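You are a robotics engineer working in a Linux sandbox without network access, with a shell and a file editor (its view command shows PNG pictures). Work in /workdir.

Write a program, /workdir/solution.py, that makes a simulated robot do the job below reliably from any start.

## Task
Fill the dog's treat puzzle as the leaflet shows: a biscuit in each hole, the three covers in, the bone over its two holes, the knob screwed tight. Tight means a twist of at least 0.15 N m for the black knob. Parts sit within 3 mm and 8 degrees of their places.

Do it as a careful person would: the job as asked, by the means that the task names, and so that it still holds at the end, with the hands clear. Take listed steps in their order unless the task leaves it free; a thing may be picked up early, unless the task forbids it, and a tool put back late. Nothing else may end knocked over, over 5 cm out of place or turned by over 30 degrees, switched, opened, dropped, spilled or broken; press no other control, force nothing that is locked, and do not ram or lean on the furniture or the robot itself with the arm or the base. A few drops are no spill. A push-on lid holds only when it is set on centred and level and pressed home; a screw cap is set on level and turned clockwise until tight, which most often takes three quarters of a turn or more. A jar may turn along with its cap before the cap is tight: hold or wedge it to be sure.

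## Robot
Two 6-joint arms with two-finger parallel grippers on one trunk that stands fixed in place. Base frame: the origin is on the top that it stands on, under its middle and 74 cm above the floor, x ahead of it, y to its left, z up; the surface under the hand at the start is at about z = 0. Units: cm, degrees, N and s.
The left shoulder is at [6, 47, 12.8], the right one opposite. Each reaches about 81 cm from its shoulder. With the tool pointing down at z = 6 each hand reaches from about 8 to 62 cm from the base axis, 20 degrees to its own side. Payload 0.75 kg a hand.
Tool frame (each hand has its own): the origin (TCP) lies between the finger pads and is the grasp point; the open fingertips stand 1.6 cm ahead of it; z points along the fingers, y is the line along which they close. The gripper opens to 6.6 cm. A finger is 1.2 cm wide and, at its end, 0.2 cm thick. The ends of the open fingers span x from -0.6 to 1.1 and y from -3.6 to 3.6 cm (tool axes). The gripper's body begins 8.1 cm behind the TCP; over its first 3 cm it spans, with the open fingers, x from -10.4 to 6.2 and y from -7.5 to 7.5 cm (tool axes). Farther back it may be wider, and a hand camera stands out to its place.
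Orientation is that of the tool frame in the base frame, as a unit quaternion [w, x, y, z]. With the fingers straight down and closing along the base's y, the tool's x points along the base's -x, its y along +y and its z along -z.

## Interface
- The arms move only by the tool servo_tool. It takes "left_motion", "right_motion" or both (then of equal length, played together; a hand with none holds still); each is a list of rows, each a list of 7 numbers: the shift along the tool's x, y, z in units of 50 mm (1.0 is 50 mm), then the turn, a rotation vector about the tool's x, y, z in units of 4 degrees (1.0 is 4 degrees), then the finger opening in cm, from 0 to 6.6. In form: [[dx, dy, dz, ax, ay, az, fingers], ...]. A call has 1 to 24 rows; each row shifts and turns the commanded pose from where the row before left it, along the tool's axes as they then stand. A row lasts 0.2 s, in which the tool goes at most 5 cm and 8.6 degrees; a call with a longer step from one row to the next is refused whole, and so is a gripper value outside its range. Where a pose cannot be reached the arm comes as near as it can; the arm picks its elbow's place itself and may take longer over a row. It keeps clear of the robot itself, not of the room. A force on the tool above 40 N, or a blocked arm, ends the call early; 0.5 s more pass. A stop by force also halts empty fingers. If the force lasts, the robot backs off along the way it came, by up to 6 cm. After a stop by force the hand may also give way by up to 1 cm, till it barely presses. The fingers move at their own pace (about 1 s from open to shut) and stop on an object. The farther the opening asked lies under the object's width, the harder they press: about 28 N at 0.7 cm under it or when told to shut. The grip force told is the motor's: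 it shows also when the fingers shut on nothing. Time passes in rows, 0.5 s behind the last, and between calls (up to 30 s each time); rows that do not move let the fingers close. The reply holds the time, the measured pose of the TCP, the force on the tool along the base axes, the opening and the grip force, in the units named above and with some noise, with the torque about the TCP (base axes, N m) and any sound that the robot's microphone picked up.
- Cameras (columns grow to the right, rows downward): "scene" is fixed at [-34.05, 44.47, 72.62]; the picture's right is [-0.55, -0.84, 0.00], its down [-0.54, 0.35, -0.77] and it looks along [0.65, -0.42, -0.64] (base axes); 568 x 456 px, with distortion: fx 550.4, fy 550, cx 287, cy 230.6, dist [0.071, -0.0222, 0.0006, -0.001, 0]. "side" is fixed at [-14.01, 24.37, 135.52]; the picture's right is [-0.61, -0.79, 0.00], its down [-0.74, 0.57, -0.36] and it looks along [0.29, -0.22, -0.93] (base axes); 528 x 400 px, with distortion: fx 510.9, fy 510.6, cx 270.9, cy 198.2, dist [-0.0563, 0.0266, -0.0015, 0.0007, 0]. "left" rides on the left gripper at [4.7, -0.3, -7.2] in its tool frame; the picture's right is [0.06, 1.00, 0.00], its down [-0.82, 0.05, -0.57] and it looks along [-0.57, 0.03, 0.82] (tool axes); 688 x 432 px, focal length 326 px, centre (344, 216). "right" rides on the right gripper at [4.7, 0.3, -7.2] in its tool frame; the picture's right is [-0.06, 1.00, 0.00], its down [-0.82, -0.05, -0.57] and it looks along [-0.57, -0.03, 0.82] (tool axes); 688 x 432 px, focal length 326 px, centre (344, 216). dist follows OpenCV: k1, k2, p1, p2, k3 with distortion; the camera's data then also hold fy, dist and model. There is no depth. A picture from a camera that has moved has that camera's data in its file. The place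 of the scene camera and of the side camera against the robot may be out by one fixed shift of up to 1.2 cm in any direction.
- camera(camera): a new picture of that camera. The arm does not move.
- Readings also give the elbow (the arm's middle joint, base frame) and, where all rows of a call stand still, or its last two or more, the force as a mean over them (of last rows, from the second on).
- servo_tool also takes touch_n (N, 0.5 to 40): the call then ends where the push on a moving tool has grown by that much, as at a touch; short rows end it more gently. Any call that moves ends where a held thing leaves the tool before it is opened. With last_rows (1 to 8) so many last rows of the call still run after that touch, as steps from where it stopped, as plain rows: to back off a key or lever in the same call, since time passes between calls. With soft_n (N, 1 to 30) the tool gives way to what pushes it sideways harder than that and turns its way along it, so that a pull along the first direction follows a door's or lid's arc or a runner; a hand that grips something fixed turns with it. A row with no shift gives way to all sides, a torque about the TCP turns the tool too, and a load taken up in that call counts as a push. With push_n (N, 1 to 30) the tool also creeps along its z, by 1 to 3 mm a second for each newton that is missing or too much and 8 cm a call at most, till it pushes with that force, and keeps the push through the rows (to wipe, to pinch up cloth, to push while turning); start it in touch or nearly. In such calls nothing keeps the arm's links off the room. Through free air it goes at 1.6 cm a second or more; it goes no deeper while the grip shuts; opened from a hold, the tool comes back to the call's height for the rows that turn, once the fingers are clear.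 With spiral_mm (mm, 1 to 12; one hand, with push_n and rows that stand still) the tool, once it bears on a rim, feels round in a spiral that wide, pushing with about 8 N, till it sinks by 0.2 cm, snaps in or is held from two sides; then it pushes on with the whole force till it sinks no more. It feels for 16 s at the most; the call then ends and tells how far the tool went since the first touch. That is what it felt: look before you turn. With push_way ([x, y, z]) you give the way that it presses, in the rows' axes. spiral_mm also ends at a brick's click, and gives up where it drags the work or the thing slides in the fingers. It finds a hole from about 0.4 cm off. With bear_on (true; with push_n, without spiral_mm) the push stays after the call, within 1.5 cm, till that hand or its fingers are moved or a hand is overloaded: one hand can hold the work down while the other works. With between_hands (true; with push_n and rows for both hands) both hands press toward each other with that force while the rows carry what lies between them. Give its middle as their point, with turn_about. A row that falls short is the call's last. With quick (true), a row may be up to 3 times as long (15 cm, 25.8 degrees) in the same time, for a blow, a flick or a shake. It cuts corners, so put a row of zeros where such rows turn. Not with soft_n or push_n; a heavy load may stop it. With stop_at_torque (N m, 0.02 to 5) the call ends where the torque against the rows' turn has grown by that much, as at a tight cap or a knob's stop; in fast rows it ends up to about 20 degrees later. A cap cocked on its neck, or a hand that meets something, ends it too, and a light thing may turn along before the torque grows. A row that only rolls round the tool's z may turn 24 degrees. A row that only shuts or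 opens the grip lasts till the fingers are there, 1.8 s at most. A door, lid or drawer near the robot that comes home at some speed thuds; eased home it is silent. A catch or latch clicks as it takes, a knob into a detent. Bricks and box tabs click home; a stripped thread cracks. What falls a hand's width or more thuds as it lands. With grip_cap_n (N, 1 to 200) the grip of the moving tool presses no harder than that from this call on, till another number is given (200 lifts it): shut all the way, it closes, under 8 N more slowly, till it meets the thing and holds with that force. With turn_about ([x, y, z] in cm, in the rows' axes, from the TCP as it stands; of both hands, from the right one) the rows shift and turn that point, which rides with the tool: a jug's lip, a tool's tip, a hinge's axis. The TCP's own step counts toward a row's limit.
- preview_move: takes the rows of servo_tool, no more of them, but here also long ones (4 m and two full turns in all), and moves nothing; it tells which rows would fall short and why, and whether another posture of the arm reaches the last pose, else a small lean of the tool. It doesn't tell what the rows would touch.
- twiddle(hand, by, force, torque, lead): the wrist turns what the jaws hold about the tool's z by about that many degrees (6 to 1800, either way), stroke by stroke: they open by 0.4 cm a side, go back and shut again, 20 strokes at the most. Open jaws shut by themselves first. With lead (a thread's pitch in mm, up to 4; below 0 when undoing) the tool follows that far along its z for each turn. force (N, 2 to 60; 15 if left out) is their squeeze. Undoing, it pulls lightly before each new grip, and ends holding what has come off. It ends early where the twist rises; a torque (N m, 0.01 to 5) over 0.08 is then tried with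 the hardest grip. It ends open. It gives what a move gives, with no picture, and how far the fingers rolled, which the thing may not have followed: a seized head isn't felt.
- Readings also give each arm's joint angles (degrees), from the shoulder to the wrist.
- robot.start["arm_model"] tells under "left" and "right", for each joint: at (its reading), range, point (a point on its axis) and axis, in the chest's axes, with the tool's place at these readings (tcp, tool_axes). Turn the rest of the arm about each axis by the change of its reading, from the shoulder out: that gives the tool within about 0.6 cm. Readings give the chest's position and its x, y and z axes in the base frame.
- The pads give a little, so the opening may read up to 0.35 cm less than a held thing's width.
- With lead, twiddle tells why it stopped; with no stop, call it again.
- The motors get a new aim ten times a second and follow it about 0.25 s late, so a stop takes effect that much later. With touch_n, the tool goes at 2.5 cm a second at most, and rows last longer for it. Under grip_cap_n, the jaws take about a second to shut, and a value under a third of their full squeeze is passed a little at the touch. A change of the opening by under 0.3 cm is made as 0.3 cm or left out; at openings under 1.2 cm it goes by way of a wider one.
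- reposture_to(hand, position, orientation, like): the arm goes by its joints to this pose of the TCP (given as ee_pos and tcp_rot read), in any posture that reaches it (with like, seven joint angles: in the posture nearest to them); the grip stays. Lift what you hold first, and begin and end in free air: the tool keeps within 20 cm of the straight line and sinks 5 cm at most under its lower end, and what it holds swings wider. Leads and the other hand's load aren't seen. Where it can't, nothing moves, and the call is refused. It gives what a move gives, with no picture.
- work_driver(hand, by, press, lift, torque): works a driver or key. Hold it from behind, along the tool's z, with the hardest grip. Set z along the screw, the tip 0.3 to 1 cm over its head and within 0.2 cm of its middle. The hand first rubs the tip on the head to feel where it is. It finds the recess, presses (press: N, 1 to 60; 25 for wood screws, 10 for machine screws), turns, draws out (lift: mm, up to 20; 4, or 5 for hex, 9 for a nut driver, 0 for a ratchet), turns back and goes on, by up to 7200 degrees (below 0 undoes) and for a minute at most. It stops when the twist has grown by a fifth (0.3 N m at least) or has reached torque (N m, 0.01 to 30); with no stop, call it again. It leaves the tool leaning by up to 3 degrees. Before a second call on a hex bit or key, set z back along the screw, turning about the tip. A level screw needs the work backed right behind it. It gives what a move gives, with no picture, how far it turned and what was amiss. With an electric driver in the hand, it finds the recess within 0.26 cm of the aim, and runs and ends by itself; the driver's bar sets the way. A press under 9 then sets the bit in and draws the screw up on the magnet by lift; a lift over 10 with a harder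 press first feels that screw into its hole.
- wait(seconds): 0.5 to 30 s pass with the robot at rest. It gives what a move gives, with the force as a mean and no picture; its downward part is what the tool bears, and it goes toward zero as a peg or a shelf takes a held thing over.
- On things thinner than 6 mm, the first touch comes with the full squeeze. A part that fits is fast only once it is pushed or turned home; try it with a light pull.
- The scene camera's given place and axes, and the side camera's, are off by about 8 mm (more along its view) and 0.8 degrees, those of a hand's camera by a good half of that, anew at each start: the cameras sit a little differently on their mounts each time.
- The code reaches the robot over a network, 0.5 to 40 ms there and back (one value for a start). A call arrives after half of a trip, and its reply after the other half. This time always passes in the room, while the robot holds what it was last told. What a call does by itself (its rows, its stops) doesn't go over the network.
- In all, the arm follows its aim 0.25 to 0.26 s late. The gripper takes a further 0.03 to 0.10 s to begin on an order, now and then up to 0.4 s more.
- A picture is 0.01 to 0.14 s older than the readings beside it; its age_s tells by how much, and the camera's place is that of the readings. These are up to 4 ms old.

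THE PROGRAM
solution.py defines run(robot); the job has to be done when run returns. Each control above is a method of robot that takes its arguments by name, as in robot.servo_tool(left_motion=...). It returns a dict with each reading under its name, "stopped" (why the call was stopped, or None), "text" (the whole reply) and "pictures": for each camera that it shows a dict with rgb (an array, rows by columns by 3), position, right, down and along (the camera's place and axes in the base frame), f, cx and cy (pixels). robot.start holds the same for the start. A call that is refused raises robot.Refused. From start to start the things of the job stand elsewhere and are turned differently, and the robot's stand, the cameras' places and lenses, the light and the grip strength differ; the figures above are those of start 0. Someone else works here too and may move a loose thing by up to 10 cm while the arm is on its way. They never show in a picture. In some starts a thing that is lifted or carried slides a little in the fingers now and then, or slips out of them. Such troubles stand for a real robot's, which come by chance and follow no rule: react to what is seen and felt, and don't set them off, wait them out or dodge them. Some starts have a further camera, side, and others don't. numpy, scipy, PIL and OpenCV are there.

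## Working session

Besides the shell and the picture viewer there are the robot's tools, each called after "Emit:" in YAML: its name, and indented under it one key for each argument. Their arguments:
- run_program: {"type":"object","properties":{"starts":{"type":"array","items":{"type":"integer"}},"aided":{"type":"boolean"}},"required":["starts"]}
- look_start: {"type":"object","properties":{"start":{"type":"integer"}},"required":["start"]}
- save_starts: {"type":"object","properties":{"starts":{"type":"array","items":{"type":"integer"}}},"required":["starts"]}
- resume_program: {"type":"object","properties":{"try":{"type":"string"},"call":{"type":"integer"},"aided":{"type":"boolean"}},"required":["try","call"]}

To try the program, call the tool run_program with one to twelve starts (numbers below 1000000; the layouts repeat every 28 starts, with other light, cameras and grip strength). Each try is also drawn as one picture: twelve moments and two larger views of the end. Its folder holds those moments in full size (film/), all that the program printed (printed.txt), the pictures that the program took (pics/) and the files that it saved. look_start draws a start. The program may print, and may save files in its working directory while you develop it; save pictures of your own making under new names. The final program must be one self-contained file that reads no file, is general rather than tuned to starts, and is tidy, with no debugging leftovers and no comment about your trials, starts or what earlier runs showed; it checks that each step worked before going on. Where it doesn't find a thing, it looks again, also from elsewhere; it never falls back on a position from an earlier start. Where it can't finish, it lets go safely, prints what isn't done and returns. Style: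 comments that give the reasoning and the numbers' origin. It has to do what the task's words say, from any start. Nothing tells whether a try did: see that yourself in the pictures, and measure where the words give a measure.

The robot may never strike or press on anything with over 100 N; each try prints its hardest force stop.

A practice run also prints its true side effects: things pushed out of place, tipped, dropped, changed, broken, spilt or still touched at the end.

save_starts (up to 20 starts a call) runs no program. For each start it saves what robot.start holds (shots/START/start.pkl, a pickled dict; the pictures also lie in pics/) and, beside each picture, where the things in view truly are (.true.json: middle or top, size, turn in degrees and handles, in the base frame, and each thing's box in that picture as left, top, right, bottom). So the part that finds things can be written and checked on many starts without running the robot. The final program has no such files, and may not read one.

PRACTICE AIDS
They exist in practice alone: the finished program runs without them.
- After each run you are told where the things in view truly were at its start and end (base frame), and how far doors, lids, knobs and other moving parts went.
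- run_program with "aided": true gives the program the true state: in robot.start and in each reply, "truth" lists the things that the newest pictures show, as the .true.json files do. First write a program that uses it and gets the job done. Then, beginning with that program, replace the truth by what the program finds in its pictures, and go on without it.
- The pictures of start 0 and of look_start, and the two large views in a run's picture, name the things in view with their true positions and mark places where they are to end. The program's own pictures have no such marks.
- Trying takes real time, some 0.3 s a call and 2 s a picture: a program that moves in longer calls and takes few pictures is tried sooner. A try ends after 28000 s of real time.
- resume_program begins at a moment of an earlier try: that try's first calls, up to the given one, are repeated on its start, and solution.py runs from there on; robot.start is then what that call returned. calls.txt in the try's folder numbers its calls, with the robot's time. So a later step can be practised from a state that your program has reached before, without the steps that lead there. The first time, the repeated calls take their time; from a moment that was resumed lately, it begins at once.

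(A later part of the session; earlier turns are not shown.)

```bash
cd /workdir/dev/src; cat 30_vision.py 40_arm.py 50_calibration.py
```

```text
# ---------------------------------------------------------------------------
# Pictures, and fitting a shape's pose to the edges in one.
# ---------------------------------------------------------------------------


def colour_maps(rgb):
    """For each material how much each pixel looks like it, from 0 to 1.

    The logs of red and of blue over green hardly change with light and shade.
    Typical (red, blue): table (-0.3, -0.5), wood (0.2, -0.8), biscuit (0.7, -1.2),
    covers (1.8, -0.6), (-0.7, 0.6) and (-1.0, -1.2), bone and knob (0, -0.1).
    """
    log = np.log(rgb + 8)
    red, blue, bright = log[..., 0] - log[..., 1], log[..., 2] - log[..., 1], rgb.max(2)
    warm = ramp(-blue, 0.25, 0.45)
    grey = ramp(blue, -0.45, -0.28) * ramp(-abs(red), -0.25, -0.12)
    return {
        "dark": -1.2 * np.log(rgb[..., :2].mean(2) + 15),
        "table": ramp(-red, 0.05, 0.18) * ramp(-blue, 0.05, 0.2),
        "wood": ramp(red, -0.15, 0.12) * warm * ramp(-red, -1.1, -0.7),
        "biscuit": ramp(red, 0.1, 0.5) * warm * ramp(-red, -1.5, -1.1),
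        "red": ramp(red + 0.6 * blue, 0.15, 0.6),
        "blue": ramp(blue - 0.5 * red, 0.1, 0.55),
        "green": ramp(-red - 0.25 * blue, 0.5, 0.9) * ramp(-blue, 0.3, 0.6),
        "white": grey * ramp(bright, 70, 150),
        "black": np.maximum(ramp(-bright, -50, -25), grey * ramp(-bright, -130, -80)),
    }


def pick_pixels(image, pixels):
    pixels = pixels.astype(np.float32)
    return cv2.remap(image, pixels[..., 0], pixels[..., 1], cv2.INTER_LINEAR, borderValue=0)


class View:
    """A picture of a hand camera. `free` is 1 where nothing is known to be in the way."""

    def __init__(self, picture, camera):
        rgb = cv2.GaussianBlur(picture["rgb"].astype(np.float32), (0, 0), 0.7)
        self.maps = colour_maps(rgb)
        self.shade = np.sqrt(rgb + 2)  # evens out the contrast of dark and of light things
        self.camera = camera
        self.focal = picture["f"]
        self.centre = np.array([picture["cx"], picture["cy"]]) - 0.5
        self.free = np.ones(rgb.shape[:2], np.float32)

    def pixels(self, points):
        """Pixels of points that are given in the camera's frame."""
        return points[..., :2] / np.maximum(points[..., 2:], 0.3) * self.focal + self.centre

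    def project(self, points):
        return self.pixels(carry(inv(self.camera), points))

    def on_plane(self, pixels, height):
        rays = at_height((pixels - self.centre) / self.focal, 1) @ self.camera[:3, :3].T
        eye = self.camera[:3, 3]
        return eye + rays * ((height - eye[2]) / np.minimum(rays[:, 2:], -1e-3))

    def hiding(self, solids, margin=2):
        """The same view with the convex solids (corners in the base frame) masked out."""
        other = copy.copy(self)
        other.free = self.free.copy()
        for corners in solids:
            local = carry(inv(self.camera), corners)
            if local[:, 2].max() > 0.3:
                outline = cv2.convexHull(np.round(self.pixels(local)).astype(np.int32))
                cv2.fillConvexPoly(other.free, outline, 0)
                cv2.polylines(other.free, [outline], True, 0, 2 * margin + 1)
        return other


def project_edges(view, shape, placed):
    """The shape's visible edge points, with their pixels and outward normals in the picture."""
    relative = inv(view.camera) @ placed
    edges = shape.seen_from(inv(relative)[:3, 3])
    local = carry(relative, edges["point"])
    pixel = view.pixels(local)
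    along = unit(view.pixels(local + 0.01 * edges["along"] @ relative[:3, :3].T) - pixel)
    out = view.pixels(local + 0.01 * edges["out"] @ relative[:3, :3].T) - pixel
    normal = along[:, ::-1] * (1, -1)
    edges.update(pixel=pixel, normal=normal * np.where((normal * out).sum(1) < 0, -1, 1)[:, None])
    in_view = (local[:, 2] > 1) & (abs(pixel - view.centre) < view.centre - 2).all(1)
    return {key: value[in_view] for key, value in edges.items()}


def edge_strength(view, shape, edges, offsets):
    """Along each normal, at offsets half a pixel apart: how much it looks like that edge."""
    offsets = offsets[0] + 0.5 * np.arange(-3, len(offsets) + 3)
    line = edges["pixel"][:, None] + offsets[:, None] * edges["normal"][:, None]
    aside = (edges["normal"][:, ::-1] * (1, -1))[:, None]
    lines = np.concatenate([line - aside, line, line + aside])

    def profile(image):
        values = pick_pixels(image, lines)
        return values.reshape(3, len(line), *values.shape[1:]).mean(0)

    colour = np.choose(edges["colour"][:, None], [profile(view.maps[name]) for name in shape.colours])
    shade, free = profile(view.shade), pick_pixels(view.free, line) > 0.99
    slope = norm(shade[:, 4:-2] - shade[:, 2:-4], axis=2)
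    inside, outside = colour[:, :-6], colour[:, 6:]
    step = ramp(slope, 0.1, 0.8)
    strength = np.where(edges["crease"][:, None], step * np.minimum(inside, outside) + np.maximum(inside - outside, 0),
                        inside - outside)
    free = free[:, :-6] & free[:, 6:]
    return np.clip(strength, 0, 1) * free, slope, free


def find_edges(view, shape, placed, reach):
    """Looks for each edge point within reach (pixels) of where it is expected."""
    edges = project_edges(view, shape, placed)
    if len(edges["pixel"]) < 8:
        return None
    offsets = np.arange(-reach - 2, reach + 2.1, 0.5)
    strength, slope, free = edge_strength(view, shape, edges, offsets)
    rows = np.arange(len(slope))
    best = 4 + np.argmax((strength * np.exp(-0.6 * (offsets / reach) ** 2))[:, 4:-4], 1)
    # Colour tells which edge it is, but the steepest shading tells best just where.
    window = best[:, None] + np.arange(-3, 4)
    peak = window[rows, np.argmax(slope[rows[:, None], window], 1)]
    before, top, after = (slope[rows, peak + k] for k in (-1, 0, 1))
    fine = np.clip(0.5 * (before - after) / np.minimum(before - 2 * top + after, -1e-6), -0.5, 0.5)
    edges["found"] = edges["pixel"] + (offsets[peak] + 0.5 * fine)[:, None] * edges["normal"]
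    edges["hit"] = strength[rows, best] > 0.2
    return {key: value[free[:, len(offsets) // 2]] for key, value in edges.items()}


class Fit:
    """A pose, the share and number of edge points that agree, and the information matrix."""

    def __init__(self, placed, score=0.0, count=0, information=None):
        self.pose, self.score, self.count, self.information = placed, score, count, information


def fit_shape(view, shape, expected, spread, start=None, reaches=(6, 4, 2, 2), axes=None):
    """Robust least squares on the edges. spread: how far (shift, turn) the pose may be from the
    expected one, in its own axes or in the given ones."""
    into_axes = np.eye(6) if axes is None else np.kron(np.eye(2), axes.T @ expected[:3, :3])
    prior = into_axes.T @ np.diag(1 / np.square(spread)) @ into_axes
    placed = expected if start is None else start
    for reach in reaches:
        edges = find_edges(view, shape, placed, reach)
        if edges is None or edges["hit"].sum() < 8:
            return Fit(placed)
        point, normal, found = (edges[key][edges["hit"]] for key in ("point", "normal", "found"))
        for width in np.maximum(reach * np.array([0.8, 0.5, 0.35]), 0.9):
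            relative = inv(view.camera) @ placed
            local = carry(relative, point)
            miss = ((found - view.pixels(local)) * normal).sum(1)
            pull = np.c_[normal, -(normal * local[:, :2]).sum(1) / local[:, 2]] * view.focal / local[:, 2:]
            pull = pull @ relative[:3, :3]
            rate = np.c_[pull, np.radians(np.cross(point, pull))]
            # Neighbouring points err alike, so each counts as if it were good to 1.5 pixels.
            weight = 1 / (1 + (miss / width) ** 2) ** 2 / 1.5**2
            information = rate.T @ (rate * weight[:, None])
            wanted = rate.T @ (weight * miss) - prior @ step_between(expected, placed)
            placed = nudged(placed, np.linalg.solve(information + prior, wanted))
    count = int((abs(miss) < 1.2).sum())
    return Fit(placed, count / len(edges["hit"]), count, information)


def match_poses(view, shape, poses, radius):
    """Slides the outline of each pose over the picture by up to radius (cm); best ones first."""
    ranked = []
    for placed in poses:
        edges = project_edges(view, shape, placed)
        outline = ~edges["crease"] & ~edges["mark"]
        if outline.sum() < 8:
            continue
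        keep = np.flatnonzero(outline)[:: 1 + outline.sum() // 60]
        pixel, normal, colour = (edges[key][keep] for key in ("pixel", "normal", "colour"))
        depth = carry(inv(view.camera), placed[:3, 3])[2]
        steps = np.linspace(-radius, radius, 2 * int(np.ceil(radius / max(0.13, 2 * depth / view.focal))) + 1)
        shifts = np.stack(np.meshgrid(steps, steps), -1).reshape(-1, 2)
        total = np.zeros(len(shifts))
        for number in np.unique(colour):
            at = pixel[colour == number] + shifts[:, None] * view.focal / depth
            gap = max(2.0, 0.12 * view.focal / depth) * normal[colour == number]
            image = view.maps[shape.colours[number]]
            drop = pick_pixels(image, at - gap) - pick_pixels(image, at + gap)
            total += (drop * pick_pixels(view.free, at)).sum(1)
        shift = view.camera[:3, :2] @ shifts[np.argmax(total)]
        ranked.append((total.max() / len(keep), moved(placed, shift)))
    return [placed for _, placed in sorted(ranked, key=lambda entry: -entry[0])]


def find_board(view, spread):
    """Looks for the board anywhere in the picture; None if it is not there."""
    cell = 0.5
    xs, ys = np.arange(-25, 85, cell), np.arange(-75, 75, cell)
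    ground = at_height(np.stack(np.meshgrid(xs, ys), -1).reshape(-1, 2), BOARD_TOP)
    pixels = view.project(ground).reshape(len(ys), len(xs), 2)
    wood, free = pick_pixels(view.maps["wood"], pixels), pick_pixels(view.free, pixels)
    if (wood * free).sum() * cell**2 < 30:
        return None
    # Seen from straight above, wood should fill the outline and end there, and holes be dark.
    light = -pick_pixels(view.maps["dark"], pixels)
    bright = ramp(light - np.percentile(light[wood * free > 0.5], 70), -0.9, -0.3)
    plan = (wood * (0.4 + 0.6 * bright) - 0.45) * free
    template = np.zeros((88, 88), np.float32)
    template[19:69, 9:79] = -1
    template[25:63, 15:73] = 1
    for x, y in PLAIN_HOLES + tuple(centre for centre, _ in RECESSES.values()):
        cv2.circle(template, (round(43.5 + x / cell), round(43.5 + y / cell)), 3, -2, -1)
    peaks = []
    for yaw in range(0, 360, 6):
        turned = cv2.warpAffine(template, cv2.getRotationMatrix2D((43.5, 43.5), -yaw, 1), (88, 88))
        _, height, _, (column, row) = cv2.minMaxLoc(cv2.matchTemplate(plan, turned, cv2.TM_CCORR))
        peaks.append((height, upright(xs[column] + 43.5 * cell, ys[row] + 43.5 * cell, BOARD_TOP, yaw)))
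    fits = [fit_shape(view, BOARD, placed, spread, reaches=(14, 12, 9, 6, 4, 2, 2))
            for _, placed in sorted(peaks, key=lambda peak: -peak[0])[:8]]
    best = max(fits, key=lambda fit: fit.count * fit.score)
    return best if best.score > 0.7 and best.count > 110 else None
# ---------------------------------------------------------------------------
# Moving an arm exactly, although its joints are soft and their readings are off.
# ---------------------------------------------------------------------------


class Setback(Exception):
    """A step did not work out; it is tried afresh from what can be seen then."""


def camera_pose(picture):
    left, _, right = np.linalg.svd(np.c_[picture["right"], picture["down"], picture["along"]])
    return pose(left @ right, picture["position"])


def steps_between(first, second, length=3.0, turn=6.0):
    """Poses on the straight way, the second included; 3 cm and 6 degrees fit in a row."""
    step = step_between(first, second)
    count = int(np.ceil(max(norm(step[:3]) / length, norm(step[3:]) / turn, 1e-6)))
    return [nudged(first, step * k / count) for k in range(1, count + 1)]


class Arm:
    """One arm. Poses given to and by it are true ones: calibration is applied inside.

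    A joint only follows once its aim is ahead by more than its friction band, so its lag
    (aim less reading) is middle + PLAY or middle - PLAY after moving up or down. The middle
    depends on the load and is kept up to date from every move.
    """

    # Half widths of the bands in degrees, a little under those of slow sweeps to and fro:
    # falling short is put right by the next step, while overshooting would hunt.
    PLAY = np.array([0.24, 0.62, 0.42, 0.1, 0.1, 0.25])

    def __init__(self, robot, side):
        self.robot, self.side = robot, side
        self.offsets = np.zeros(6)
        self.middle = np.zeros(6)
        self.opening = OPEN
        self._read(robot.start)
        self.aim = self.read_pose
        self.given_mount = inv(self.read_pose) @ camera_pose(robot.start["pictures"][side])
        self.mount = self.given_mount

    def _read(self, reply):
        w, x, y, z = reply[self.side + "_tcp_rot"]
        self.read_pose = pose(Rotation.from_quat([x, y, z, w]).as_matrix(), reply[self.side + "_ee_pos"])
        self.q = backward(self.side, self.read_pose)
        if self.q is None:  # fully stretched; the left arm's readings are mirrored
            sign = -1 if self.side == "left" else 1
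            self.q = np.delete(reply[self.side + "_joint angles"], 2) * np.array([sign, 1, 1, sign, 1, sign])
        self.gap = reply[self.side + "_finger_gap"]
        self.torque = np.array(reply[self.side + "_wrist_torque"])

    @property
    def tool(self):
        return forward(self.side, self.q + self.offsets)

    def joints_for(self, tool):
        """The readings at which the hand truly has this pose; None if that is out of reach."""
        q = backward(self.side, tool)
        if q is None:
            return None
        q = q - self.offsets
        # The elbow is straight at 11 degrees; close to that the arm gets inexact.
        return q if q[2] > 24 and q[4] > 12 and (q > JOINT_LOW + 5).all() and (q < JOINT_HIGH - 5).all() else None

    def play(self, aims, rest=0, **options):
        """Sends the aims (poses as the motors read them) as rows, and then rest still rows."""
        rows, last = [], self.aim
        for aim in aims:
            for between in steps_between(last, aim, 4.8, 8.2):
                step = step_between(last, between)
                rows.append((between, [*map(float, step / (5, 5, 5, 4, 4, 4)), self.opening]))
                last = between
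        rows += [(last, [0.0] * 6 + [self.opening])] * rest
        before = self.q
        for first in range(0, len(rows), 24):
            chunk = rows[first:first + 24]
            reply = self.robot.servo_tool(**{self.side + "_motion": [row for _, row in chunk]}, **options)
            self.aim = chunk[-1][0]
            if self.took(reply):
                return reply
        self._learn_lag(before)
        return reply

    def took(self, reply):
        """Takes in a reply. True if the call ended early: the robot then aims where it stands."""
        self._read(reply)
        early = bool(reply["stopped"]) or "out of reach" in reply["text"] or "now the measured" in reply["text"]
        if early:
            self.aim = self.read_pose
        return early

    def _learn_lag(self, before):
        aimed = backward(self.side, self.aim)
        if aimed is None:
            return
        lag, change = aimed - self.q, self.q - before
        edge = lag - np.sign(change) * self.PLAY
        middle = np.where((abs(change) > 0.25) & (self.PLAY > 0.2), edge, self.middle)
        self.middle = np.clip(np.clip(middle, lag - self.PLAY, lag + self.PLAY), -2, 2)

    def _must(self, aims, rest=0, **options):
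        last = aims[-1] if aims else self.aim
        reply = self.play(aims, rest, **options)
        if norm(step_between(self.aim, last)) > 1e-6:
            raise Setback(f"the {self.side} arm was stopped: {reply['stopped'] or 'out of reach'}")

    def follow(self, tools, rest=0):
        """Goes through true poses, each joint aimed ahead by its lag."""
        aims, q = [], self.q
        for tool in tools:
            goal = self.joints_for(tool)
            if goal is None:
                raise Setback(f"a pose is out of the {self.side} arm's reach")
            aims.append(forward(self.side, goal + self.middle + self.PLAY * np.clip((goal - q) / 0.3, -1, 1)))
            q = goal
        self._must(aims, rest)

    def straight(self, tool, length=2.0, rest=0):
        self.follow(steps_between(self.tool, tool, length), rest)

    def shift_to(self, place, length=0.6):
        """Takes the TCP to a place by shifts alone: rows that turn add about 1 mm of scatter."""
        aim, q, aims = self.aim, self.q, []
        start = self.tool[:3, 3]
        count = int(np.ceil(norm(place - start) / length + 1e-6))
        for goal in np.linspace(start, place, count + 1)[1:]:
            for _ in range(40):  # the aim is drawn on until the joints would have followed
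                aimed = backward(self.side, aim)
                if aimed is None:
                    raise Setback(f"a place is out of the {self.side} arm's reach")
                after = np.clip(q, aimed - self.middle - self.PLAY, aimed - self.middle + self.PLAY)
                short = goal - forward(self.side, after + self.offsets)[:3, 3]
                if norm(short) < 0.01:
                    break
                aim = moved(aim, short)
            aims.append(aim)
            q = after
        self._must(aims)

    def settle(self, place, sideways=0.06, upward=0.1, point=(0, 0, 0), tries=7):
        """Shifts until the point of the tool is at the place. False if it does not get there."""
        for attempt in range(tries + 1):
            short = place - carry(self.tool, point)
            if norm(short[:2]) < sideways and abs(short[2]) < upward:
                return True
            if attempt < tries:
                self.shift_to(self.tool[:3, 3] + short)
        return False

    def fingers(self, opening, squeeze=None):
        self.opening = float(opening)
        self._must([], 2, **({} if squeeze is None else {"grip_cap_n": float(squeeze)}))

    def look(self):
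        picture = self.robot.camera(camera=self.side)["pictures"][self.side]
        q = backward(self.side, camera_pose(picture) @ inv(self.given_mount))
        return Shot(self, picture, self.q if q is None else q, self.gap)


class Shot:
    """A picture with the readings that go with it, to be viewed under the latest calibration."""

    def __init__(self, arm, picture, q, gap):
        self.arm, self.picture, self.q, self.gap = arm, picture, q, gap

    def tool(self):
        return forward(self.arm.side, self.q + self.arm.offsets)

    def view(self):
        view = View(self.picture, self.tool() @ self.arm.mount)
        return view.hiding([carry(self.tool(), screen) for screen in finger_screens(self.gap)], margin=3)
# ---------------------------------------------------------------------------
# Calibration. Each joint reads off by a constant of up to some degrees, and each camera
# sits up to 2 cm from its given place. Pictures of the board and of the fingers give both.
# ---------------------------------------------------------------------------

OFFSET_SPREAD = np.array([1.2, 0.5, 0.5, 3.0, 2.0, 2.5])
MOUNT_SPREAD = np.array([0.4, 0.4, 1.2, 0.6, 0.6, 0.6])
ARM_SCATTER = np.array([0.03, 0.03, 0.03, 0.08, 0.08, 0.08])  # what the constants leave unexplained


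def whitener(fit, relative):
    """Scales a miss of the fitted pose (relative: as the camera has it) to unit variance."""
    back = inv(relative)
    lever = np.cross(back[:3, 3], back[:3, :3].T).T * np.pi / 180
    transfer = np.block([[back[:3, :3], lever], [np.zeros((3, 3)), back[:3, :3]]])
    variance = inv(fit.information + 1e-3 * np.eye(6)) + transfer @ np.diag(ARM_SCATTER**2) @ transfer.T
    return np.linalg.cholesky(inv(variance)).T


class Calibration:
    def __init__(self, arms):
        self.arms = arms
        self.boards, self.fingers = [], []

    def add_fingers(self, shot):
        """The fingers' edges tell where the camera sits on the hand. True if they were found."""
        arm, shape = shot.arm, finger_shape(shot.gap)
        view = View(shot.picture, np.eye(4))
        expected = inv(arm.given_mount)
        fits = [fit_shape(view, shape, expected, MOUNT_SPREAD, moved(expected, depth * UP),
                          (16, 12, 8, 5, 3, 2, 2), axes=np.eye(3))
                for depth in (-2.4, -1.6, -0.8, 0, 0.8, 1.6)]
        best = max(fits, key=lambda fit: fit.count)
        if best.score < 0.7:
            return False
        self.fingers.append((arm, best.pose, whitener(best, best.pose)))
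        arm.mount = inv(best.pose)
        return True

    def add_board(self, shot, view, fit):
        relative = inv(view.camera) @ fit.pose
        self.boards.append((shot, relative, whitener(fit, relative)))

    def _adjust(self, stay):
        """Least squares; stay numbers, for each picture, the place at which the board then stood."""
        def unpack(values):
            arms = {arm: (values[12 * k:12 * k + 6], nudged(arm.given_mount, values[12 * k + 6:12 * k + 12]))
                    for k, arm in enumerate(self.arms)}
            return arms, [upright(x, y, BOARD_TOP, yaw) for x, y, yaw in values[24:].reshape(-1, 3)]

        def misses(values):
            arms, boards = unpack(values)
            parts = [values[:24] / np.tile(np.r_[OFFSET_SPREAD, MOUNT_SPREAD], 2)]
            parts += [scale @ step_between(relative, inv(arms[arm][1])) for arm, relative, scale in self.fingers]
            for (shot, relative, scale), number in zip(self.boards, stay):
                offsets, mount = arms[shot.arm]
                camera = forward(shot.arm.side, shot.q + offsets) @ mount
                parts.append(scale @ step_between(camera @ relative, boards[number]))
            return np.concatenate(parts)

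        guess = [np.r_[arm.offsets, step_between(arm.given_mount, arm.mount)] for arm in self.arms]
        for number in range(stay[-1] + 1):
            shot, relative, _ = self.boards[list(stay).index(number)]
            board = shot.tool() @ shot.arm.mount @ relative
            guess.append([board[0, 3], board[1, 3], yaw_of(board)])
        result = least_squares(misses, np.concatenate(guess), method="lm", ftol=1e-4)
        return result.cost, *unpack(result.x)

    def solve(self):
        """Updates the arms and returns the board's latest pose.

        Someone may have slid the board between two pictures. A sound fit costs less than 3 a
        picture; while it costs more, the break in the series that helps most is allowed for.
        """
        count = len(self.boards)
        stay = np.zeros(count, int)
        best = self._adjust(stay)
        for _ in range(min(3, count - 1)):
            if best[0] < 10 + 3 * count:
                break
            options = [stay + (np.arange(count) >= k) for k in range(1, count) if stay[k] == stay[k - 1]]
            best, stay = min(((self._adjust(option), option) for option in options), key=lambda pair: pair[0][0])
        self.cost, arms, boards = best
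        for arm, (offsets, mount) in arms.items():
            arm.offsets, arm.mount = offsets, mount
        return boards[-1]
```

```bash
cd /workdir/dev/src; cat 60_scene.py 70_plan.py
```

```text
# ---------------------------------------------------------------------------
# What is known of the table: where things lie, and what the hands must keep clear of.
# ---------------------------------------------------------------------------


class Thing:
    def __init__(self, kind, placed):
        self.kind, self.pose = kind, placed


class Seat:
    """A part's place in the board's frame. rim: the height at which it first meets the board."""

    def __init__(self, kind, centre, height, rim, name):
        self.kind, self.local, self.rim, self.name = kind, upright(*centre, height), rim, name
        self.filled = False


def leaflet_steps():
    """The seats in the order of the leaflet."""
    seats = [Seat(BISCUIT, centre, -RECESS_DEPTH - 1.7, -RECESS_DEPTH, f"biscuit under the {kind.name}")
             for kind, (centre, _) in RECESSES.items()]
    seats += [Seat(BISCUIT, centre, -1.9, 0, "biscuit under the bone") for centre in PLAIN_HOLES]
    seats += [Seat(kind, centre, -RECESS_DEPTH, 0, kind.name) for kind, (centre, _) in RECESSES.items()]
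    return seats + [Seat(BONE, STUD, 0, STUD_HEIGHT, "bone"), Seat(KNOB, STUD, BONE.height, STUD_HEIGHT, "knob")]


def rod(start, end, radius):
    """A round bar between two points, as a shape and its pose."""
    start, end = np.array(start, float), np.array(end, float)
    along = unit(end - start)
    across = unit(np.cross(along, (0.02, 1, 0.03)))
    shape = Shape().solid(None, circle(radius / np.cos(np.pi / 8), count=8), [(0, 0), (0, norm(end - start))], 0)
    return shape, pose(np.c_[across, np.cross(along, across), along], start)


# The robot's trunk, which leans back, and the arms' feet.
ROBOT_PARTS = [rod((0, 0, 0), (0, 0, 4.5), 6.0), rod((0, 0, 0), (0, 0, 9), 4.5), rod((0, 0, 8), (-18, 0, 48), 3.0)]
for shoulder in SHOULDER.values():
    ROBOT_PARTS += [rod(shoulder * (1, 1, 0), shoulder * (1, 1, 0.15), 11.0),
                    rod(shoulder * (1, 1, 0), shoulder * (1, 1, 1.4), 6.0)]
WORK_AREA = np.array([[-9.0, -62.0], [70.0, 62.0]])  # the table top; walls stand close beyond it


def fit_spread(kind, shift, lean, turn):
    return [shift, shift, 0.3, lean, lean, turn if kind.period else 0.1]


def locate(view, kind, near, radius, any_yaw=False):
    """Fits an upright part within radius of a pose; None if it is not there."""
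    turns = np.arange(0, kind.period, 10) - kind.period / 2 if any_yaw and kind.period else [0]
    fits = []
    for start in match_poses(view, kind.shape, [near @ upright(0, 0, 0, turn) for turn in turns], radius)[:3]:
        ray = start[:3, 3] - view.camera[:3, 3]
        start = moved(start, ray * (near[2, 3] - start[2, 3]) / ray[2])
        fits.append(fit_shape(view, kind.shape, start, fit_spread(kind, 1.0, 1.0, 10)))
    best = max(fits, key=lambda fit: fit.count, default=None)
    if best is None or best.score < 0.55 or abs(best.pose[2, 3] - near[2, 3]) > 0.7:
        return None
    showing = len(kind.shape.seen_from(carry(inv(best.pose), view.camera[:3, 3]))["point"])
    return best if best.count > 0.35 * showing else None


class Scene:
    def __init__(self, arms):
        self.arms = arms
        self.board = self.leaflet = None
        self.doubt = 4.0  # how far the hands may be off, as long as they are not calibrated
        self.seats = leaflet_steps()
        self.loose = []
        spots = np.stack(np.meshgrid(*(np.arange(*ends, 2.0) for ends in WORK_AREA.T)), -1).reshape(-1, 2)
        reach = np.min([norm(spots - shoulder[:2], axis=1) for shoulder in SHOULDER.values()], 0)
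        self.spots = at_height(spots[(reach > 11) & (reach < 68) & (norm(spots, axis=1) > 6)], 0.8)
        self.unseen = np.ones(len(self.spots), bool)

    def seated(self):
        return [Thing(seat.kind, self.board @ seat.local) for seat in self.seats if seat.filled]

    def tall_things(self, arm, with_other_arm=True):
        """All that stands higher than the parts, as (shape, pose), without this arm."""
        things = list(ROBOT_PARTS)
        if self.leaflet is not None:
            things.append((LEAFLET, self.leaflet @ LEAFLET_UPRIGHT))
        for other in self.arms:
            if with_other_arm and other is not arm:
                elbow, wrist, tool = arm_chain(other.side, other.q + other.offsets)
                things += [rod(SHOULDER[other.side], elbow, 5.0), rod(elbow, wrist, 5.0),
                           rod(*carry(tool, [(0, 0, 2), (0, 0, -24)]), 6.0),
                           rod(*carry(tool, [(-2, 0, -7), (-2, 0, -14)]), 9.0)]
        return things

    def obstacles(self, arm, but=None, near_margin=0.1, with_other_arm=True):
        bodies = [(shape, placed, 1.0 + self.doubt) for shape, placed in self.tall_things(arm, with_other_arm)]
        if self.board is not None:
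            bodies.append((BOARD, self.board, near_margin + self.doubt))
            bodies += [(thing.kind.shape, thing.pose, near_margin)
                       for thing in self.loose + self.seated() if thing is not but]
        return Obstacles(bodies)

    def clear_view(self, view, arm):
        """The view without what might be mistaken for a part: the leaflet's drawings, the robot."""
        return view.hiding([corners for shape, placed in self.tall_things(arm) for corners in shape.corners_at(placed)])

    def board_view(self, view):
        """The view without the parts that cover marks of the board."""
        screens = []
        for thing in self.seated():
            shrink = np.diag([0.8, 0.8, 1, 1]) if thing.kind in RECESSES else np.eye(4)
            if thing.kind is not BISCUIT:
                screens += thing.kind.shape.corners_at(thing.pose @ shrink)
        return view.hiding(screens)

    def track_board(self, view):
        """Refits the board, which may have been slid. False if the view does not pin it down."""
        fit = fit_shape(self.board_view(view), BOARD, self.board, [0.5, 0.5, 0.15, 0.3, 0.3, 1.5], reaches=(10, 6, 4, 2, 2))
        if fit.score < 0.7:
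            fit = find_board(view, [2, 2, 0.15, 0.3, 0.3, 5])
            if fit is None:
                return False
        level = np.ix_([0, 1, 5], [0, 1, 5])
        if (np.sqrt(np.diag(inv(fit.information[level] + 1e-6 * np.eye(3)))) > (0.06, 0.06, 0.5)).any():
            return False
        self.board = fit.pose
        return True

    def survey(self, view, arm):
        """Enters the parts that a view shows on the table, and ticks off the area seen."""
        view = self.clear_view(view, arm).hiding(BOARD.corners_at(self.board))
        pixels = view.project(self.spots)[:, None] + circle(12, count=6)
        close = norm(self.spots - view.camera[:3, 3], axis=1) < 55
        self.unseen &= ~((pick_pixels(view.free, pixels).min(1) > 0.99) & close)
        for kind in KINDS:
            for near in self._blobs(view, kind):
                fit = locate(view, kind, near, 0.5 + 0.4 * kind.radius, any_yaw=True)
                if fit is not None:
                    self.enter(kind, fit.pose)

    def _blobs(self, view, kind):
        """Poses at the patches of the part's colour that are about its size."""
        mask = ((view.maps[kind.colour] > 0.5) & (view.free > 0)).astype(np.uint8)
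        _, _, stats, middles = cv2.connectedComponentsWithStats(cv2.morphologyEx(mask, cv2.MORPH_OPEN, np.ones((3, 3))))
        for area, place in zip(stats[1:, cv2.CC_STAT_AREA], view.on_plane(middles[1:], 0.8)):
            local = carry(inv(view.camera), place)
            size = area * (local[2] / view.focal) ** 2
            footprint = cv2.contourArea(cv2.convexHull(kind.shape.corners()[:, :2].astype(np.float32)))
            inside = (place[:2] > WORK_AREA[0]).all() and (place[:2] < WORK_AREA[1]).all()
            if inside and norm(local) < 60 and 0.15 < size / footprint < 4:
                yield upright(*place[:2])

    def enter(self, kind, placed):
        """Notes a part. There is one of each kind, but for the biscuits."""
        same = [thing for thing in self.loose
                if thing.kind is kind and (kind is not BISCUIT or apart(thing.pose, placed) < 2.0)]
        yaw = yaw_of(placed)
        if not same:
            self.loose.append(Thing(kind, upright(*placed[:3, 3], yaw)))
            return
        before = yaw_of(same[0].pose)
        same[0].pose = upright(*placed[:3, 3], before + wrap(yaw - before, kind.period) if kind.period else before)

    def find_leaflet(self, views):
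        """Tries poses of the sheet: it should be pale inside, with table just below its lower edge."""
        across = np.linspace(-20, 20, 11)
        inside = carry(SHEET_IN_LEAFLET, [(x, y, 0) for x in (-14.3, -8, 0) for y in across])
        outside = np.array([(-1.0, y, 0) for y in across] + [(x, y, 0) for x in (0, 2) for y in (-22.5, 22.5)] * 2)
        places = at_height(np.stack(np.meshgrid(np.arange(30, 70, 1.0), np.arange(-40, 41, 2.0)), -1).reshape(-1, 2), 0)
        best = (0.0, None)
        for yaw in range(-40, 41, 4):
            total = np.zeros(len(places))
            for view in views:
                for points, sign in ((inside, 0.5), (outside, -1)):
                    pixels = view.project(places[:, None] + points @ rot_z(yaw).T)
                    table = pick_pixels(view.maps["table"] * view.free, pixels)
                    pale = pick_pixels(view.maps["white"] * view.free, pixels) if sign > 0 else 0
                    total += (sign * (pale - table)).sum(1)
            best = max(best, (total.max(), upright(*places[np.argmax(total)], yaw)), key=lambda pair: pair[0])
        if best[0] > 10:
            self.leaflet = best[1]


class Obstacles:
    """Convex solids, each grown by its margin."""

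    def __init__(self, bodies):
        self.planes, boxes = [], []
        for shape, placed, margin in bodies:
            self.planes += shape.planes_at(placed, margin)
            boxes += [(corners.min(0) - margin - 2, corners.max(0) + margin + 2) for corners in shape.corners_at(placed)]
        self.low, self.high = np.array(boxes).transpose(1, 0, 2)

    def room(self, points):
        """The least distance of the points from any solid, counted up to 2 cm."""
        near = ((points[:, None] > self.low) & (points[:, None] < self.high)).all(2)
        least = 2.0
        for number in np.flatnonzero(near.any(0)):
            normals, limits = self.planes[number]
            least = min(least, (points[near[:, number]] @ normals.T - limits).max(1).min())
        return least
# ---------------------------------------------------------------------------
# Choosing grips and ways.
# ---------------------------------------------------------------------------

CARRY_HEIGHT = 8.0  # of fingertips and load: above the board with its covers, stud and knob
SIDE_ROOM = 0.8  # between each open finger and the part
TILTS = (0, 8, 16, 24, 32)


def hand_points(gap, load=None):
    return np.vstack(both_fingers(FINGER_HULL, gap) + [GRIPPER_BODY] + ([] if load is None else [load]))


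def hand_room(arm, tool, points, obstacles):
    """Room round the hand and the forearm at a pose; minus infinity where it is out of reach."""
    q = arm.joints_for(tool)
    if q is None:
        return -np.inf
    elbow, wrist, _ = arm_chain(arm.side, q + arm.offsets)
    forearm = np.linspace(wrist, elbow, 5)[1:-1, None] + at_height(circle(3.5, count=4), -3.0)
    points = np.vstack([carry(tool, points), forearm.reshape(-1, 3)])
    walls = min(WORK_AREA[1, 0] - points[:, 0].max(), WORK_AREA[1, 1] - abs(points[:, 1]).max()) + 2
    return min(obstacles.room(points), walls, points[:, 2].min())


def grip_pose(kind, yaw, tilt):
    """The hand in the part's frame. A tilted fingertip hangs lower, so it is raised by that."""
    hand = hand_pose((0, 0, 0), yaw, tilt)
    height = kind.tips + 0.4 + 0.4 * abs(np.sin(np.radians(tilt)))
    return moved(hand, height * UP - hand[:3, :3] @ PAD)


def hover(arm, tool, rise, along_fingers=False):
    """The pose raised, and drawn towards the shoulder as far as that takes to reach it."""
    raised = moved(tool, rise * (tool[:3, 2] / tool[2, 2] if along_fingers else UP))
    inward = unit((SHOULDER[arm.side] - tool[:3, 3]) * (1, 1, 0))
    options = (moved(raised, distance * inward) for distance in np.arange(0, 12, 0.5))
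    return next((option for option in options if arm.joints_for(option) is not None), raised)


def strain(arm, tool, rise, points, obstacles):
    """How awkward it is to come down by rise to this pose: infinite if it cannot be done."""
    top = arm.joints_for(moved(tool, rise * UP))
    if top is None:
        return np.inf
    room = hand_room(arm, tool, points, obstacles)
    if room > 0:
        room = min(room, hand_room(arm, moved(tool, rise * UP), points, obstacles))
    if room <= 0:
        return np.inf
    return (max(0, 45 - top[2]) / 12) ** 2 + (top[5] / 110) ** 2 + (top[3] / 40) ** 2 + 4 * max(0, 0.6 - room)


class Move:
    """One arm's way to take a part and set it down: its grip, and the part's turn at the goal."""

    def __init__(self, cost=np.inf, arm=None, grip=None, turn=0.0):
        self.cost, self.arm, self.grip, self.turn = cost, arm, grip, turn


def plan_move(scene, thing, source, goal, rise, tilts=TILTS):
    """The easiest move. The part stays level, so the hand's tilt is the same at both ends."""
    kind, best = thing.kind, Move()
    points = hand_points(kind.width + 2 * SIDE_ROOM)
    yaws = (0, 180) if kind is BONE else range(0, 360, 10)  # the bone is gripped across its bar
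    for arm in scene.arms:
        if max(norm(end[:2, 3] - SHOULDER[arm.side][:2]) for end in (source, goal)) > 72:
            continue
        obstacles = scene.obstacles(arm, but=thing, with_other_arm=False)
        for tilt in sorted([*tilts, *(-tilt for tilt in tilts[1:])], key=abs):
            base = (tilt / 11) ** 2 * (1 if tilt > 0 else 1.5)
            if base > best.cost:
                continue

            @functools.cache
            def setting(yaw):
                tool = goal @ grip_pose(kind, yaw, tilt)
                return strain(arm, moved(tool, rise[0] * UP), rise[1] - rise[0], points, obstacles)

            for yaw in yaws:
                grip = grip_pose(kind, yaw, tilt)
                taking = base + strain(arm, source @ grip, 1.5, points, obstacles)
                if taking < best.cost:
                    turn = min(kind.likenesses(), key=lambda turn: setting((yaw + turn) % 360))
                    cost = taking + setting((yaw + turn) % 360)
                    if cost < best.cost:
                        best = Move(cost, arm, grip, turn)
    return best


def polar(side, tool):
    """A pose as seen from the shoulder: bearing, distance, height, and yaw, tilt and roll."""
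    bearing = heading(side, tool[:3, 3])
    angles = Rotation.from_matrix(rot_z(-bearing) @ tool[:3, :3] @ rot_y(180)).as_euler("ZYX", degrees=True)
    return np.array([bearing, norm(tool[:2, 3] - SHOULDER[side][:2]), tool[2, 3], *angles])


def from_polar(side, values):
    bearing, distance, height, yaw, pitch, roll = values
    place = SHOULDER[side] * (1, 1, 0) + rot_z(bearing) @ (distance, 0, height)
    return pose(rot_z(bearing + yaw) @ rot_y(pitch) @ rot_x(roll) @ rot_y(180), place)


def plan_way(arm, goal, points, obstacles):
    """Legs of poses to the goal: up, round the shoulder and down, as low and direct as is clear."""
    ends = polar(arm.side, arm.tool), polar(arm.side, goal)
    needed = min(0.0, hand_room(arm, arm.tool, points, obstacles) - 0.3, hand_room(arm, goal, points, obstacles) - 0.3)
    hanging = max(end[2, 3] - carry(end, points)[:, 2].min() for end in (arm.tool, goal))
    detours = [(lift, farthest, level) for lift in (0, 4, 9, 16) for farthest in (75, 58, 52, 45, 38, 30) for level in (1, 0)]
    for lift, farthest, keep_tilt in sorted(detours, key=lambda way: way[0] - 0.3 * way[1] - 3 * way[2]):
        vias = [np.array([end[0], min(end[1], farthest), max(end[2], CARRY_HEIGHT + hanging + lift), *end[3:]])
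                for end in ends]
        if not keep_tilt:
            vias[0][3] = vias[1][3] = 0
        corners, legs = [ends[0], *vias, ends[1]], []
        for first, second in zip(corners, corners[1:]):
            change = abs(second - first) / (3.0 / np.radians(max(first[1], second[1])), 3.0, 3.0, 6.0, 6.0, 6.0)
            count = int(np.ceil(max(norm(change[:3]), norm(change[3:]) + abs(second - first)[0] / 8)))
            if change.max() > 0.02:
                legs.append([from_polar(arm.side, values) for values in np.linspace(first, second, count + 1)[1:]])
        if all(hand_room(arm, tool, points, obstacles) > max(needed, -9) for leg in legs for tool in leg):
            return legs
    raise Setback(f"the {arm.side} arm has no clear way")


def viewpoint(arm, target, distance, obstacles, turn=0.0, tilt=0.0):
    """A clear pose from which the target shows above the fingers, or else between them."""
    points = hand_points(OPEN)
    bearing = heading(arm.side, target)
    for back in range(0, 30, 3):
        for extra_turn, extra_tilt in ((0, 0), (0, 10), (-35, 0), (35, 0), (0, 20), (-70, 0), (70, 0)):
            hand = hand_pose((0, 0, 0), bearing + turn + extra_turn, tilt + extra_tilt)
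            # 16 degrees off the fingers' line, as the camera has it, is the middle of the free rows.
            sight = arm.mount[:3, 3] + (distance + 7.2) * np.array([-np.tan(np.radians(16)), 0, 1])
            tool = moved(hand, target - hand[:3, :3] @ sight - back * rot_z(bearing)[:, 0])
            q = arm.joints_for(tool)
            if q is not None and q[2] > 35 and hand_room(arm, tool, points, obstacles) > 1.0:
                return tool
    return None
```

```bash
cd /workdir/dev/src; cat 80_job.py; ls /workdir/runs/009_start1
```

```text
# ---------------------------------------------------------------------------
# The job.
# ---------------------------------------------------------------------------

# Views of the board for calibration: distance, turn and tilt of the hand.
CALIBRATION_VIEWS = ((24, 0, 0), (22, 50, 18), (22, -50, 18), (17, -20, -12), (15, 70, 0), (13, 0, 22), (12, -65, 0))


class Job:
    def __init__(self, robot):
        self.robot = robot
        self.arms = [Arm(robot, side) for side in SHOULDER]
        self.scene = Scene(self.arms)
        self.held = self.hold = None  # the part in a hand, and its pose in the tool frame

    # ----- getting about -----

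    def load(self):
        return None if self.held is None else carry(self.hold, self.held.kind.shape.corners()[::3])

    def go(self, arm, goal, rest=0):
        points = hand_points(max(arm.opening, arm.gap), self.load())
        legs = plan_way(arm, goal, points, self.scene.obstacles(arm, but=self.held, near_margin=0.8))
        for leg in legs:
            arm.follow(leg, rest if leg is legs[-1] else 0)

    def park(self, arm):
        """Out of the other arm's way, over the hand's own end of the table."""
        goal = hand_pose(SHOULDER[arm.side] * (1, 0.98, 0) + (23, 0, 22), 0)
        if apart(arm.tool, goal) > 4:
            self.go(arm, goal)

    def travel(self, arm, goal, rest=1):
        for other in self.arms:
            if other is not arm:
                self.park(other)
        self.go(arm, goal, rest)

    def look_at(self, arm, target, distance, turn=0.0, tilt=0.0):
        """A picture of the target, or None if the arm has no place to take it from."""
        tool = viewpoint(arm, target, distance, self.scene.obstacles(arm, with_other_arm=False), turn, tilt)
        if tool is None:
            return None
        if self.held is None:
            arm.opening = OPEN
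        self.travel(arm, tool, rest=2)
        return arm.look()

    def nearest_arm(self, place):
        return min(self.arms, key=lambda arm: norm(place[:2] - SHOULDER[arm.side][:2]))

    # ----- getting to know the arms and the table -----

    def calibrate(self):
        scene, calibration, shots = self.scene, Calibration(self.arms), []
        for arm in self.arms:
            self.park(arm)
        for arm in self.arms:
            # First a look across the table from well back, for the leaflet and the board.
            sign = np.sign(SHOULDER[arm.side][1])
            outlooks = [hand_pose((20, 24 * sign, 28), yaw * sign, tilt) for yaw, tilt in ((-30, 22), (-65, 5), (0, 10))]
            for outlook in outlooks:
                self.travel(arm, outlook, rest=2)
                shots.append(arm.look())
                calibration.add_fingers(shots[-1])
                view = shots[-1].view()
                if scene.leaflet is None:
                    scene.find_leaflet([view])
                fit = find_board(view, [3, 3, 2, 5, 5, 5])
                if fit is not None:
                    calibration.add_board(shots[-1], view, fit)
                    scene.board = upright(*fit.pose[:2, 3], BOARD_TOP, yaw_of(fit.pose))
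                if scene.board is not None and scene.leaflet is not None:
                    break
            if scene.board is None:
                raise Setback("the board is nowhere to be seen")
            for distance, turn, tilt in CALIBRATION_VIEWS:
                shot = self.look_at(arm, scene.board[:3, 3], distance, turn, tilt)
                if shot is None:
                    continue
                shots.append(shot)
                view = shot.view()
                fit = find_board(view, [3, 3, 2, 5, 5, 5])
                if fit is not None:
                    calibration.add_board(shot, view, fit)
                    scene.board = calibration.solve()
            arm.fingers(2.5)
            calibration.add_fingers(arm.look())
            arm.opening = OPEN
        scene.board = calibration.solve()
        scene.doubt = 0.0
        views = [shot.view() for shot in shots]
        scene.find_leaflet(views)
        for shot, view in zip(shots, views):
            scene.survey(view, shot.arm)

    def search(self, kind, near):
        """Looks over the table, from the spots nearest to near outwards, until a part shows."""
        scene = self.scene
        for turn in (0, 60, -60):
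            while scene.unseen.any():
                if any(thing.kind is kind for thing in scene.loose):
                    return
                spots = scene.spots[scene.unseen]
                first = spots[np.argmin(norm(spots[:, :2] - near[:2], axis=1))]
                target = spots[norm(spots - first, axis=1) < 16].mean(0)
                arm = self.nearest_arm(target)
                scene.unseen &= norm(scene.spots - first, axis=1) > 5
                shot = self.look_at(arm, target, 26, turn)
                if shot is not None:
                    view = shot.view()
                    scene.track_board(view)
                    scene.survey(view, arm)
            scene.unseen[:] = True
        raise Setback(f"no {kind.name} is to be seen")

    def see_board(self, arm):
        """Finds the board again after it was not where it was expected."""
        for distance, turn in ((22, 0), (30, 45), (30, -45)):
            shot = self.look_at(arm, self.scene.board[:3, 3], distance, turn)
            if shot is not None and self.scene.track_board(self.without_load(shot)):
                return
        raise Setback("the board is nowhere to be seen")

    # ----- taking a part -----

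    def sight(self, arm, thing, radius):
        """Measures a part's place afresh. Raises a setback if it has gone or been moved."""
        view = arm.look().view()
        before = thing.pose
        fit = locate(view, thing.kind, before, radius, any_yaw=radius > 1)
        if fit is None:
            self.scene.loose.remove(thing)
            self.scene.unseen |= norm(self.scene.spots - before[:3, 3], axis=1) < 16
        if fit is None or radius > 1:
            self.scene.survey(view, arm)
        if fit is None:
            raise Setback(f"the {thing.kind.name} is not where it was")
        self.scene.enter(thing.kind, fit.pose)

    def take(self, arm, thing, grip):
        kind = thing.kind
        arm.opening = OPEN
        self.travel(arm, hover(arm, thing.pose @ grip, CARRY_HEIGHT + 1 - kind.tips, along_fingers=True))
        self.sight(arm, thing, 2.0)
        arm.opening = kind.width + 2 * SIDE_ROOM
        if strain(arm, thing.pose @ grip, 1.5, hand_points(arm.opening), self.scene.obstacles(arm, but=thing)) == np.inf:
            raise Setback(f"there is no room to grip the {kind.name} this way")
        arm.straight(hover(arm, thing.pose @ grip, kind.height - kind.tips + 1.5, along_fingers=True), rest=1)
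        self.sight(arm, thing, 0.8)
        pads = carry(thing.pose @ grip, PAD)
        arm.settle(pads + 0.5 * UP, 0.15, 0.3, PAD, tries=2)
        if not arm.settle(pads, 0.08, 0.1, PAD) and norm(pads - carry(arm.tool, PAD)) > 0.25:
            raise Setback(f"the fingers did not get round the {kind.name}")
        arm.fingers(0, kind.squeeze)
        self.held, self.hold = thing, inv(arm.tool) @ thing.pose
        self.scene.loose.remove(thing)
        self.check_grip(arm)
        arm.shift_to(arm.tool[:3, 3] + 1.2 * UP)
        arm.straight(hover(arm, arm.tool, CARRY_HEIGHT - 0.7 - thing.pose[2, 3]))
        self.check_grip(arm)

    def check_grip(self, arm):
        """The pads give by up to 0.35 cm."""
        if not -0.55 < arm.gap - self.held.kind.width < 0.25:
            raise Setback(f"the {self.held.kind.name} is not in the fingers")

    # ----- setting it down -----

    def without_load(self, shot):
        view = shot.view()
        return view if self.held is None else view.hiding(self.held.kind.shape.corners_at(shot.tool() @ self.hold), 6)

    def measure_hold(self, shot):
        """Finds how the part now sits in the fingers: it may slide and pivot between the pads."""
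        kind, tool, view = self.held.kind, shot.tool(), shot.view()
        expected = tool @ self.hold
        pivots = [tool @ pose(rot_y(angle), PAD - rot_y(angle) @ PAD) @ self.hold for angle in (0, -12, 12)]
        spread = [0.5, 0.08, 0.5, 1.5, 6, 6 if kind.period else 1.5]
        fits = [fit_shape(view, kind.shape, expected, spread, start, axes=tool[:3, :3])
                for start in [expected] + match_poses(view, kind.shape, pivots, 0.8)]
        best = max(fits, key=lambda fit: fit.count + 3 * (fit is fits[0]))
        if best.score < 0.5:
            raise Setback(f"the {kind.name} cannot be made out in the fingers")
        self.hold = inv(tool) @ best.pose

    def line_up(self, arm, seat, turn):
        """Brings the part to just over its seat, with the board and the part measured in one picture."""
        scene = self.scene

        def wanted(height):
            return scene.board @ upright(*seat.local[:2, 3], height, turn)

        for _ in range(4):
            goal = wanted(0)
            self.travel(arm, hover(arm, goal @ inv(self.hold), CARRY_HEIGHT + 0.5 - BOARD_TOP), rest=2)
            shot = arm.look()
            self.check_grip(arm)
            self.measure_hold(shot)
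            if not scene.track_board(self.without_load(shot)):
                self.see_board(arm)
            elif apart(goal, wanted(0)) < 1.0:
                break
        else:
            raise Setback("the board keeps moving")
        height = max(seat.rim, 0) + 0.7
        arm.straight(wanted(height + 0.6) @ inv(self.hold))
        for _ in range(5):
            arm.settle(wanted(height)[:3, 3], 0.1, 0.2, self.hold[:3, 3], tries=3)
            shot = arm.look()
            self.check_grip(arm)
            self.measure_hold(shot)
            scene.track_board(self.without_load(shot))
            miss = step_between(wanted(height), shot.tool() @ self.hold)
            if norm(miss[3:5]) < 1.5 and (abs(miss[5]) < 1.0 or not seat.kind.period):
                if norm(miss[:2]) < 0.25:
                    return wanted
            else:
                arm.straight(wanted(height + 0.4) @ inv(self.hold))
        raise Setback(f"the {seat.kind.name} could not be lined up")

    def lower(self, arm, wanted, heights):
        """Down by steps, each put right sideways. Returns how far it stays above the last."""
        point = self.hold[:3, 3]
        for height, sideways, tries in heights:
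            arm.settle(wanted(height)[:3, 3], sideways, 0.08, point, tries)
        return carry(arm.tool, point)[2] - wanted(height)[2, 3]

    def let_go(self, arm, room=0.5):
        width = self.held.kind.width
        self.held = self.hold = None
        arm.fingers(width + 2 * room)

    def withdraw(self, arm, rise=2.5):
        arm.shift_to(arm.tool[:3, 3] + rise * UP)
        arm.opening = OPEN

    def put_in(self, arm, seat, turn):
        wanted = self.line_up(arm, seat, turn)
        kind, bottom = seat.kind, seat.local[2, 3]
        if kind is BISCUIT:
            heights = [(seat.rim + 0.2, 0.1, 5), (seat.rim - kind.tips + 0.2, 0.15, 2)]
        elif kind is BONE:
            heights = [(seat.rim + 0.15, 0.06, 7), (2.2, 0.1, 2), (1.6, 0.06, 3), (0.8, 0.2, 1), (0.05, 0.2, 2)]
        elif kind is KNOB:
            heights = [(seat.rim + 0.15, 0.05, 9)]
        else:
            heights = [(seat.rim + 0.15, 0.06, 7), (-0.3, 0.15, 1), (bottom + 0.05, 0.2, 2)]
        short = self.lower(arm, wanted, heights)
        if kind is KNOB:
            return self.screw_on(arm, wanted)
        self.let_go(arm, 0.3 if kind is BISCUIT else 0.5)
        self.withdraw(arm, 2.5)
        arm.straight(hover(arm, arm.tool, 2.0, along_fingers=True), rest=2)
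        arm.look()
        seat.filled = True
        arm.straight(hover(arm, arm.tool, 1.5))

    def screw_on(self, arm, wanted):
        raise SystemExit

    def put_down(self, arm, spot):
        thing = self.held
        self.travel(arm, hover(arm, spot @ inv(self.hold), CARRY_HEIGHT + 0.5), rest=2)
        self.check_grip(arm)
        self.measure_hold(arm.look())
        arm.straight(moved(spot, 1.5 * UP) @ inv(self.hold))
        self.lower(arm, lambda height: moved(spot, height * UP), [(0.5, 0.3, 1), (0.0, 0.3, 3)])
        self.let_go(arm)
        self.scene.enter(thing.kind, spot)
        self.withdraw(arm)
        arm.straight(hover(arm, arm.tool, CARRY_HEIGHT - 2.5))

    # ----- the steps -----

    def free_spots(self, thing, goal):
        """Clear places on the table for handing a part over, those best reached first."""
        scene, kind = self.scene, thing.kind
        obstacles = scene.obstacles(None, but=thing, near_margin=1.0, with_other_arm=False)
        reach = np.max([norm(scene.spots[:, :2] - SHOULDER[self.nearest_arm(end[:3, 3]).side][:2], axis=1)
                        for end in (thing.pose, goal)], 0)
        outline = kind.shape.corners()[::2]
        taken = []
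        for number in np.argsort(np.maximum(reach, 45) + 0.05 * norm(scene.spots - goal[:3, 3], axis=1) + 5 * scene.unseen):
            place = scene.spots[number]
            if reach[number] > 68 or place[0] < WORK_AREA[0, 0] + 4 + kind.radius or any(norm(place - old) < 5 for old in taken):
                continue
            spots = [upright(*place[:2], 0, yaw) for yaw in (range(0, 180, 30) if kind is BONE else [0])]
            spots = [spot for spot in spots if obstacles.room(carry(spot, outline)) > 0]
            taken += [place] * bool(spots)
            yield from spots

    def plan(self, seat):
        """The part to fetch and the move; with a spot if it has to be handed over there first."""
        scene, kind = self.scene, seat.kind
        goal = scene.board @ seat.local
        lowest = seat.rim - kind.tips + 0.2 - seat.local[2, 3] if kind is BISCUIT else 0.0
        rise = (lowest, max(seat.rim, 0) + 1.3 - seat.local[2, 3])
        things = [thing for thing in scene.loose if thing.kind is kind]
        thing, move = min(((thing, plan_move(scene, thing, thing.pose, goal, rise)) for thing in things),
                          key=lambda pair: pair[1].cost)
        best = (move.cost, thing, move, None)
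        if move.cost > 8:
            thing = min(things, key=lambda thing: apart(thing.pose, goal))
            for spot in itertools.islice(self.free_spots(thing, goal), 24):
                second = plan_move(scene, thing, spot, goal, rise)
                if second.cost + 5 < best[0]:
                    first = plan_move(scene, thing, thing.pose, spot, (0, 1.5))
                    best = min(best, (first.cost + second.cost + 5, thing, first, spot), key=lambda option: option[0])
                if best[0] < 9:
                    break
        if best[0] == np.inf:
            raise Setback(f"no arm can bring the {kind.name} to its place")
        return best[1:]

    def fill(self, seat):
        while not seat.filled:
            self.search(seat.kind, self.scene.board[:3, 3])
            thing, move, spot = self.plan(seat)
            self.take(move.arm, thing, move.grip)
            if spot is None:
                self.put_in(move.arm, seat, move.turn)
            else:
                self.put_down(move.arm, spot @ upright(0, 0, 0, move.turn))

    def run(self):
        self.calibrate()
        for seat in self.scene.seats:
            self.fill(seat)


def run(robot):
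    Job(robot).run()
calls.txt
film
film.png
out.txt
pics
printed.txt
rec.pkl
solution.py
```

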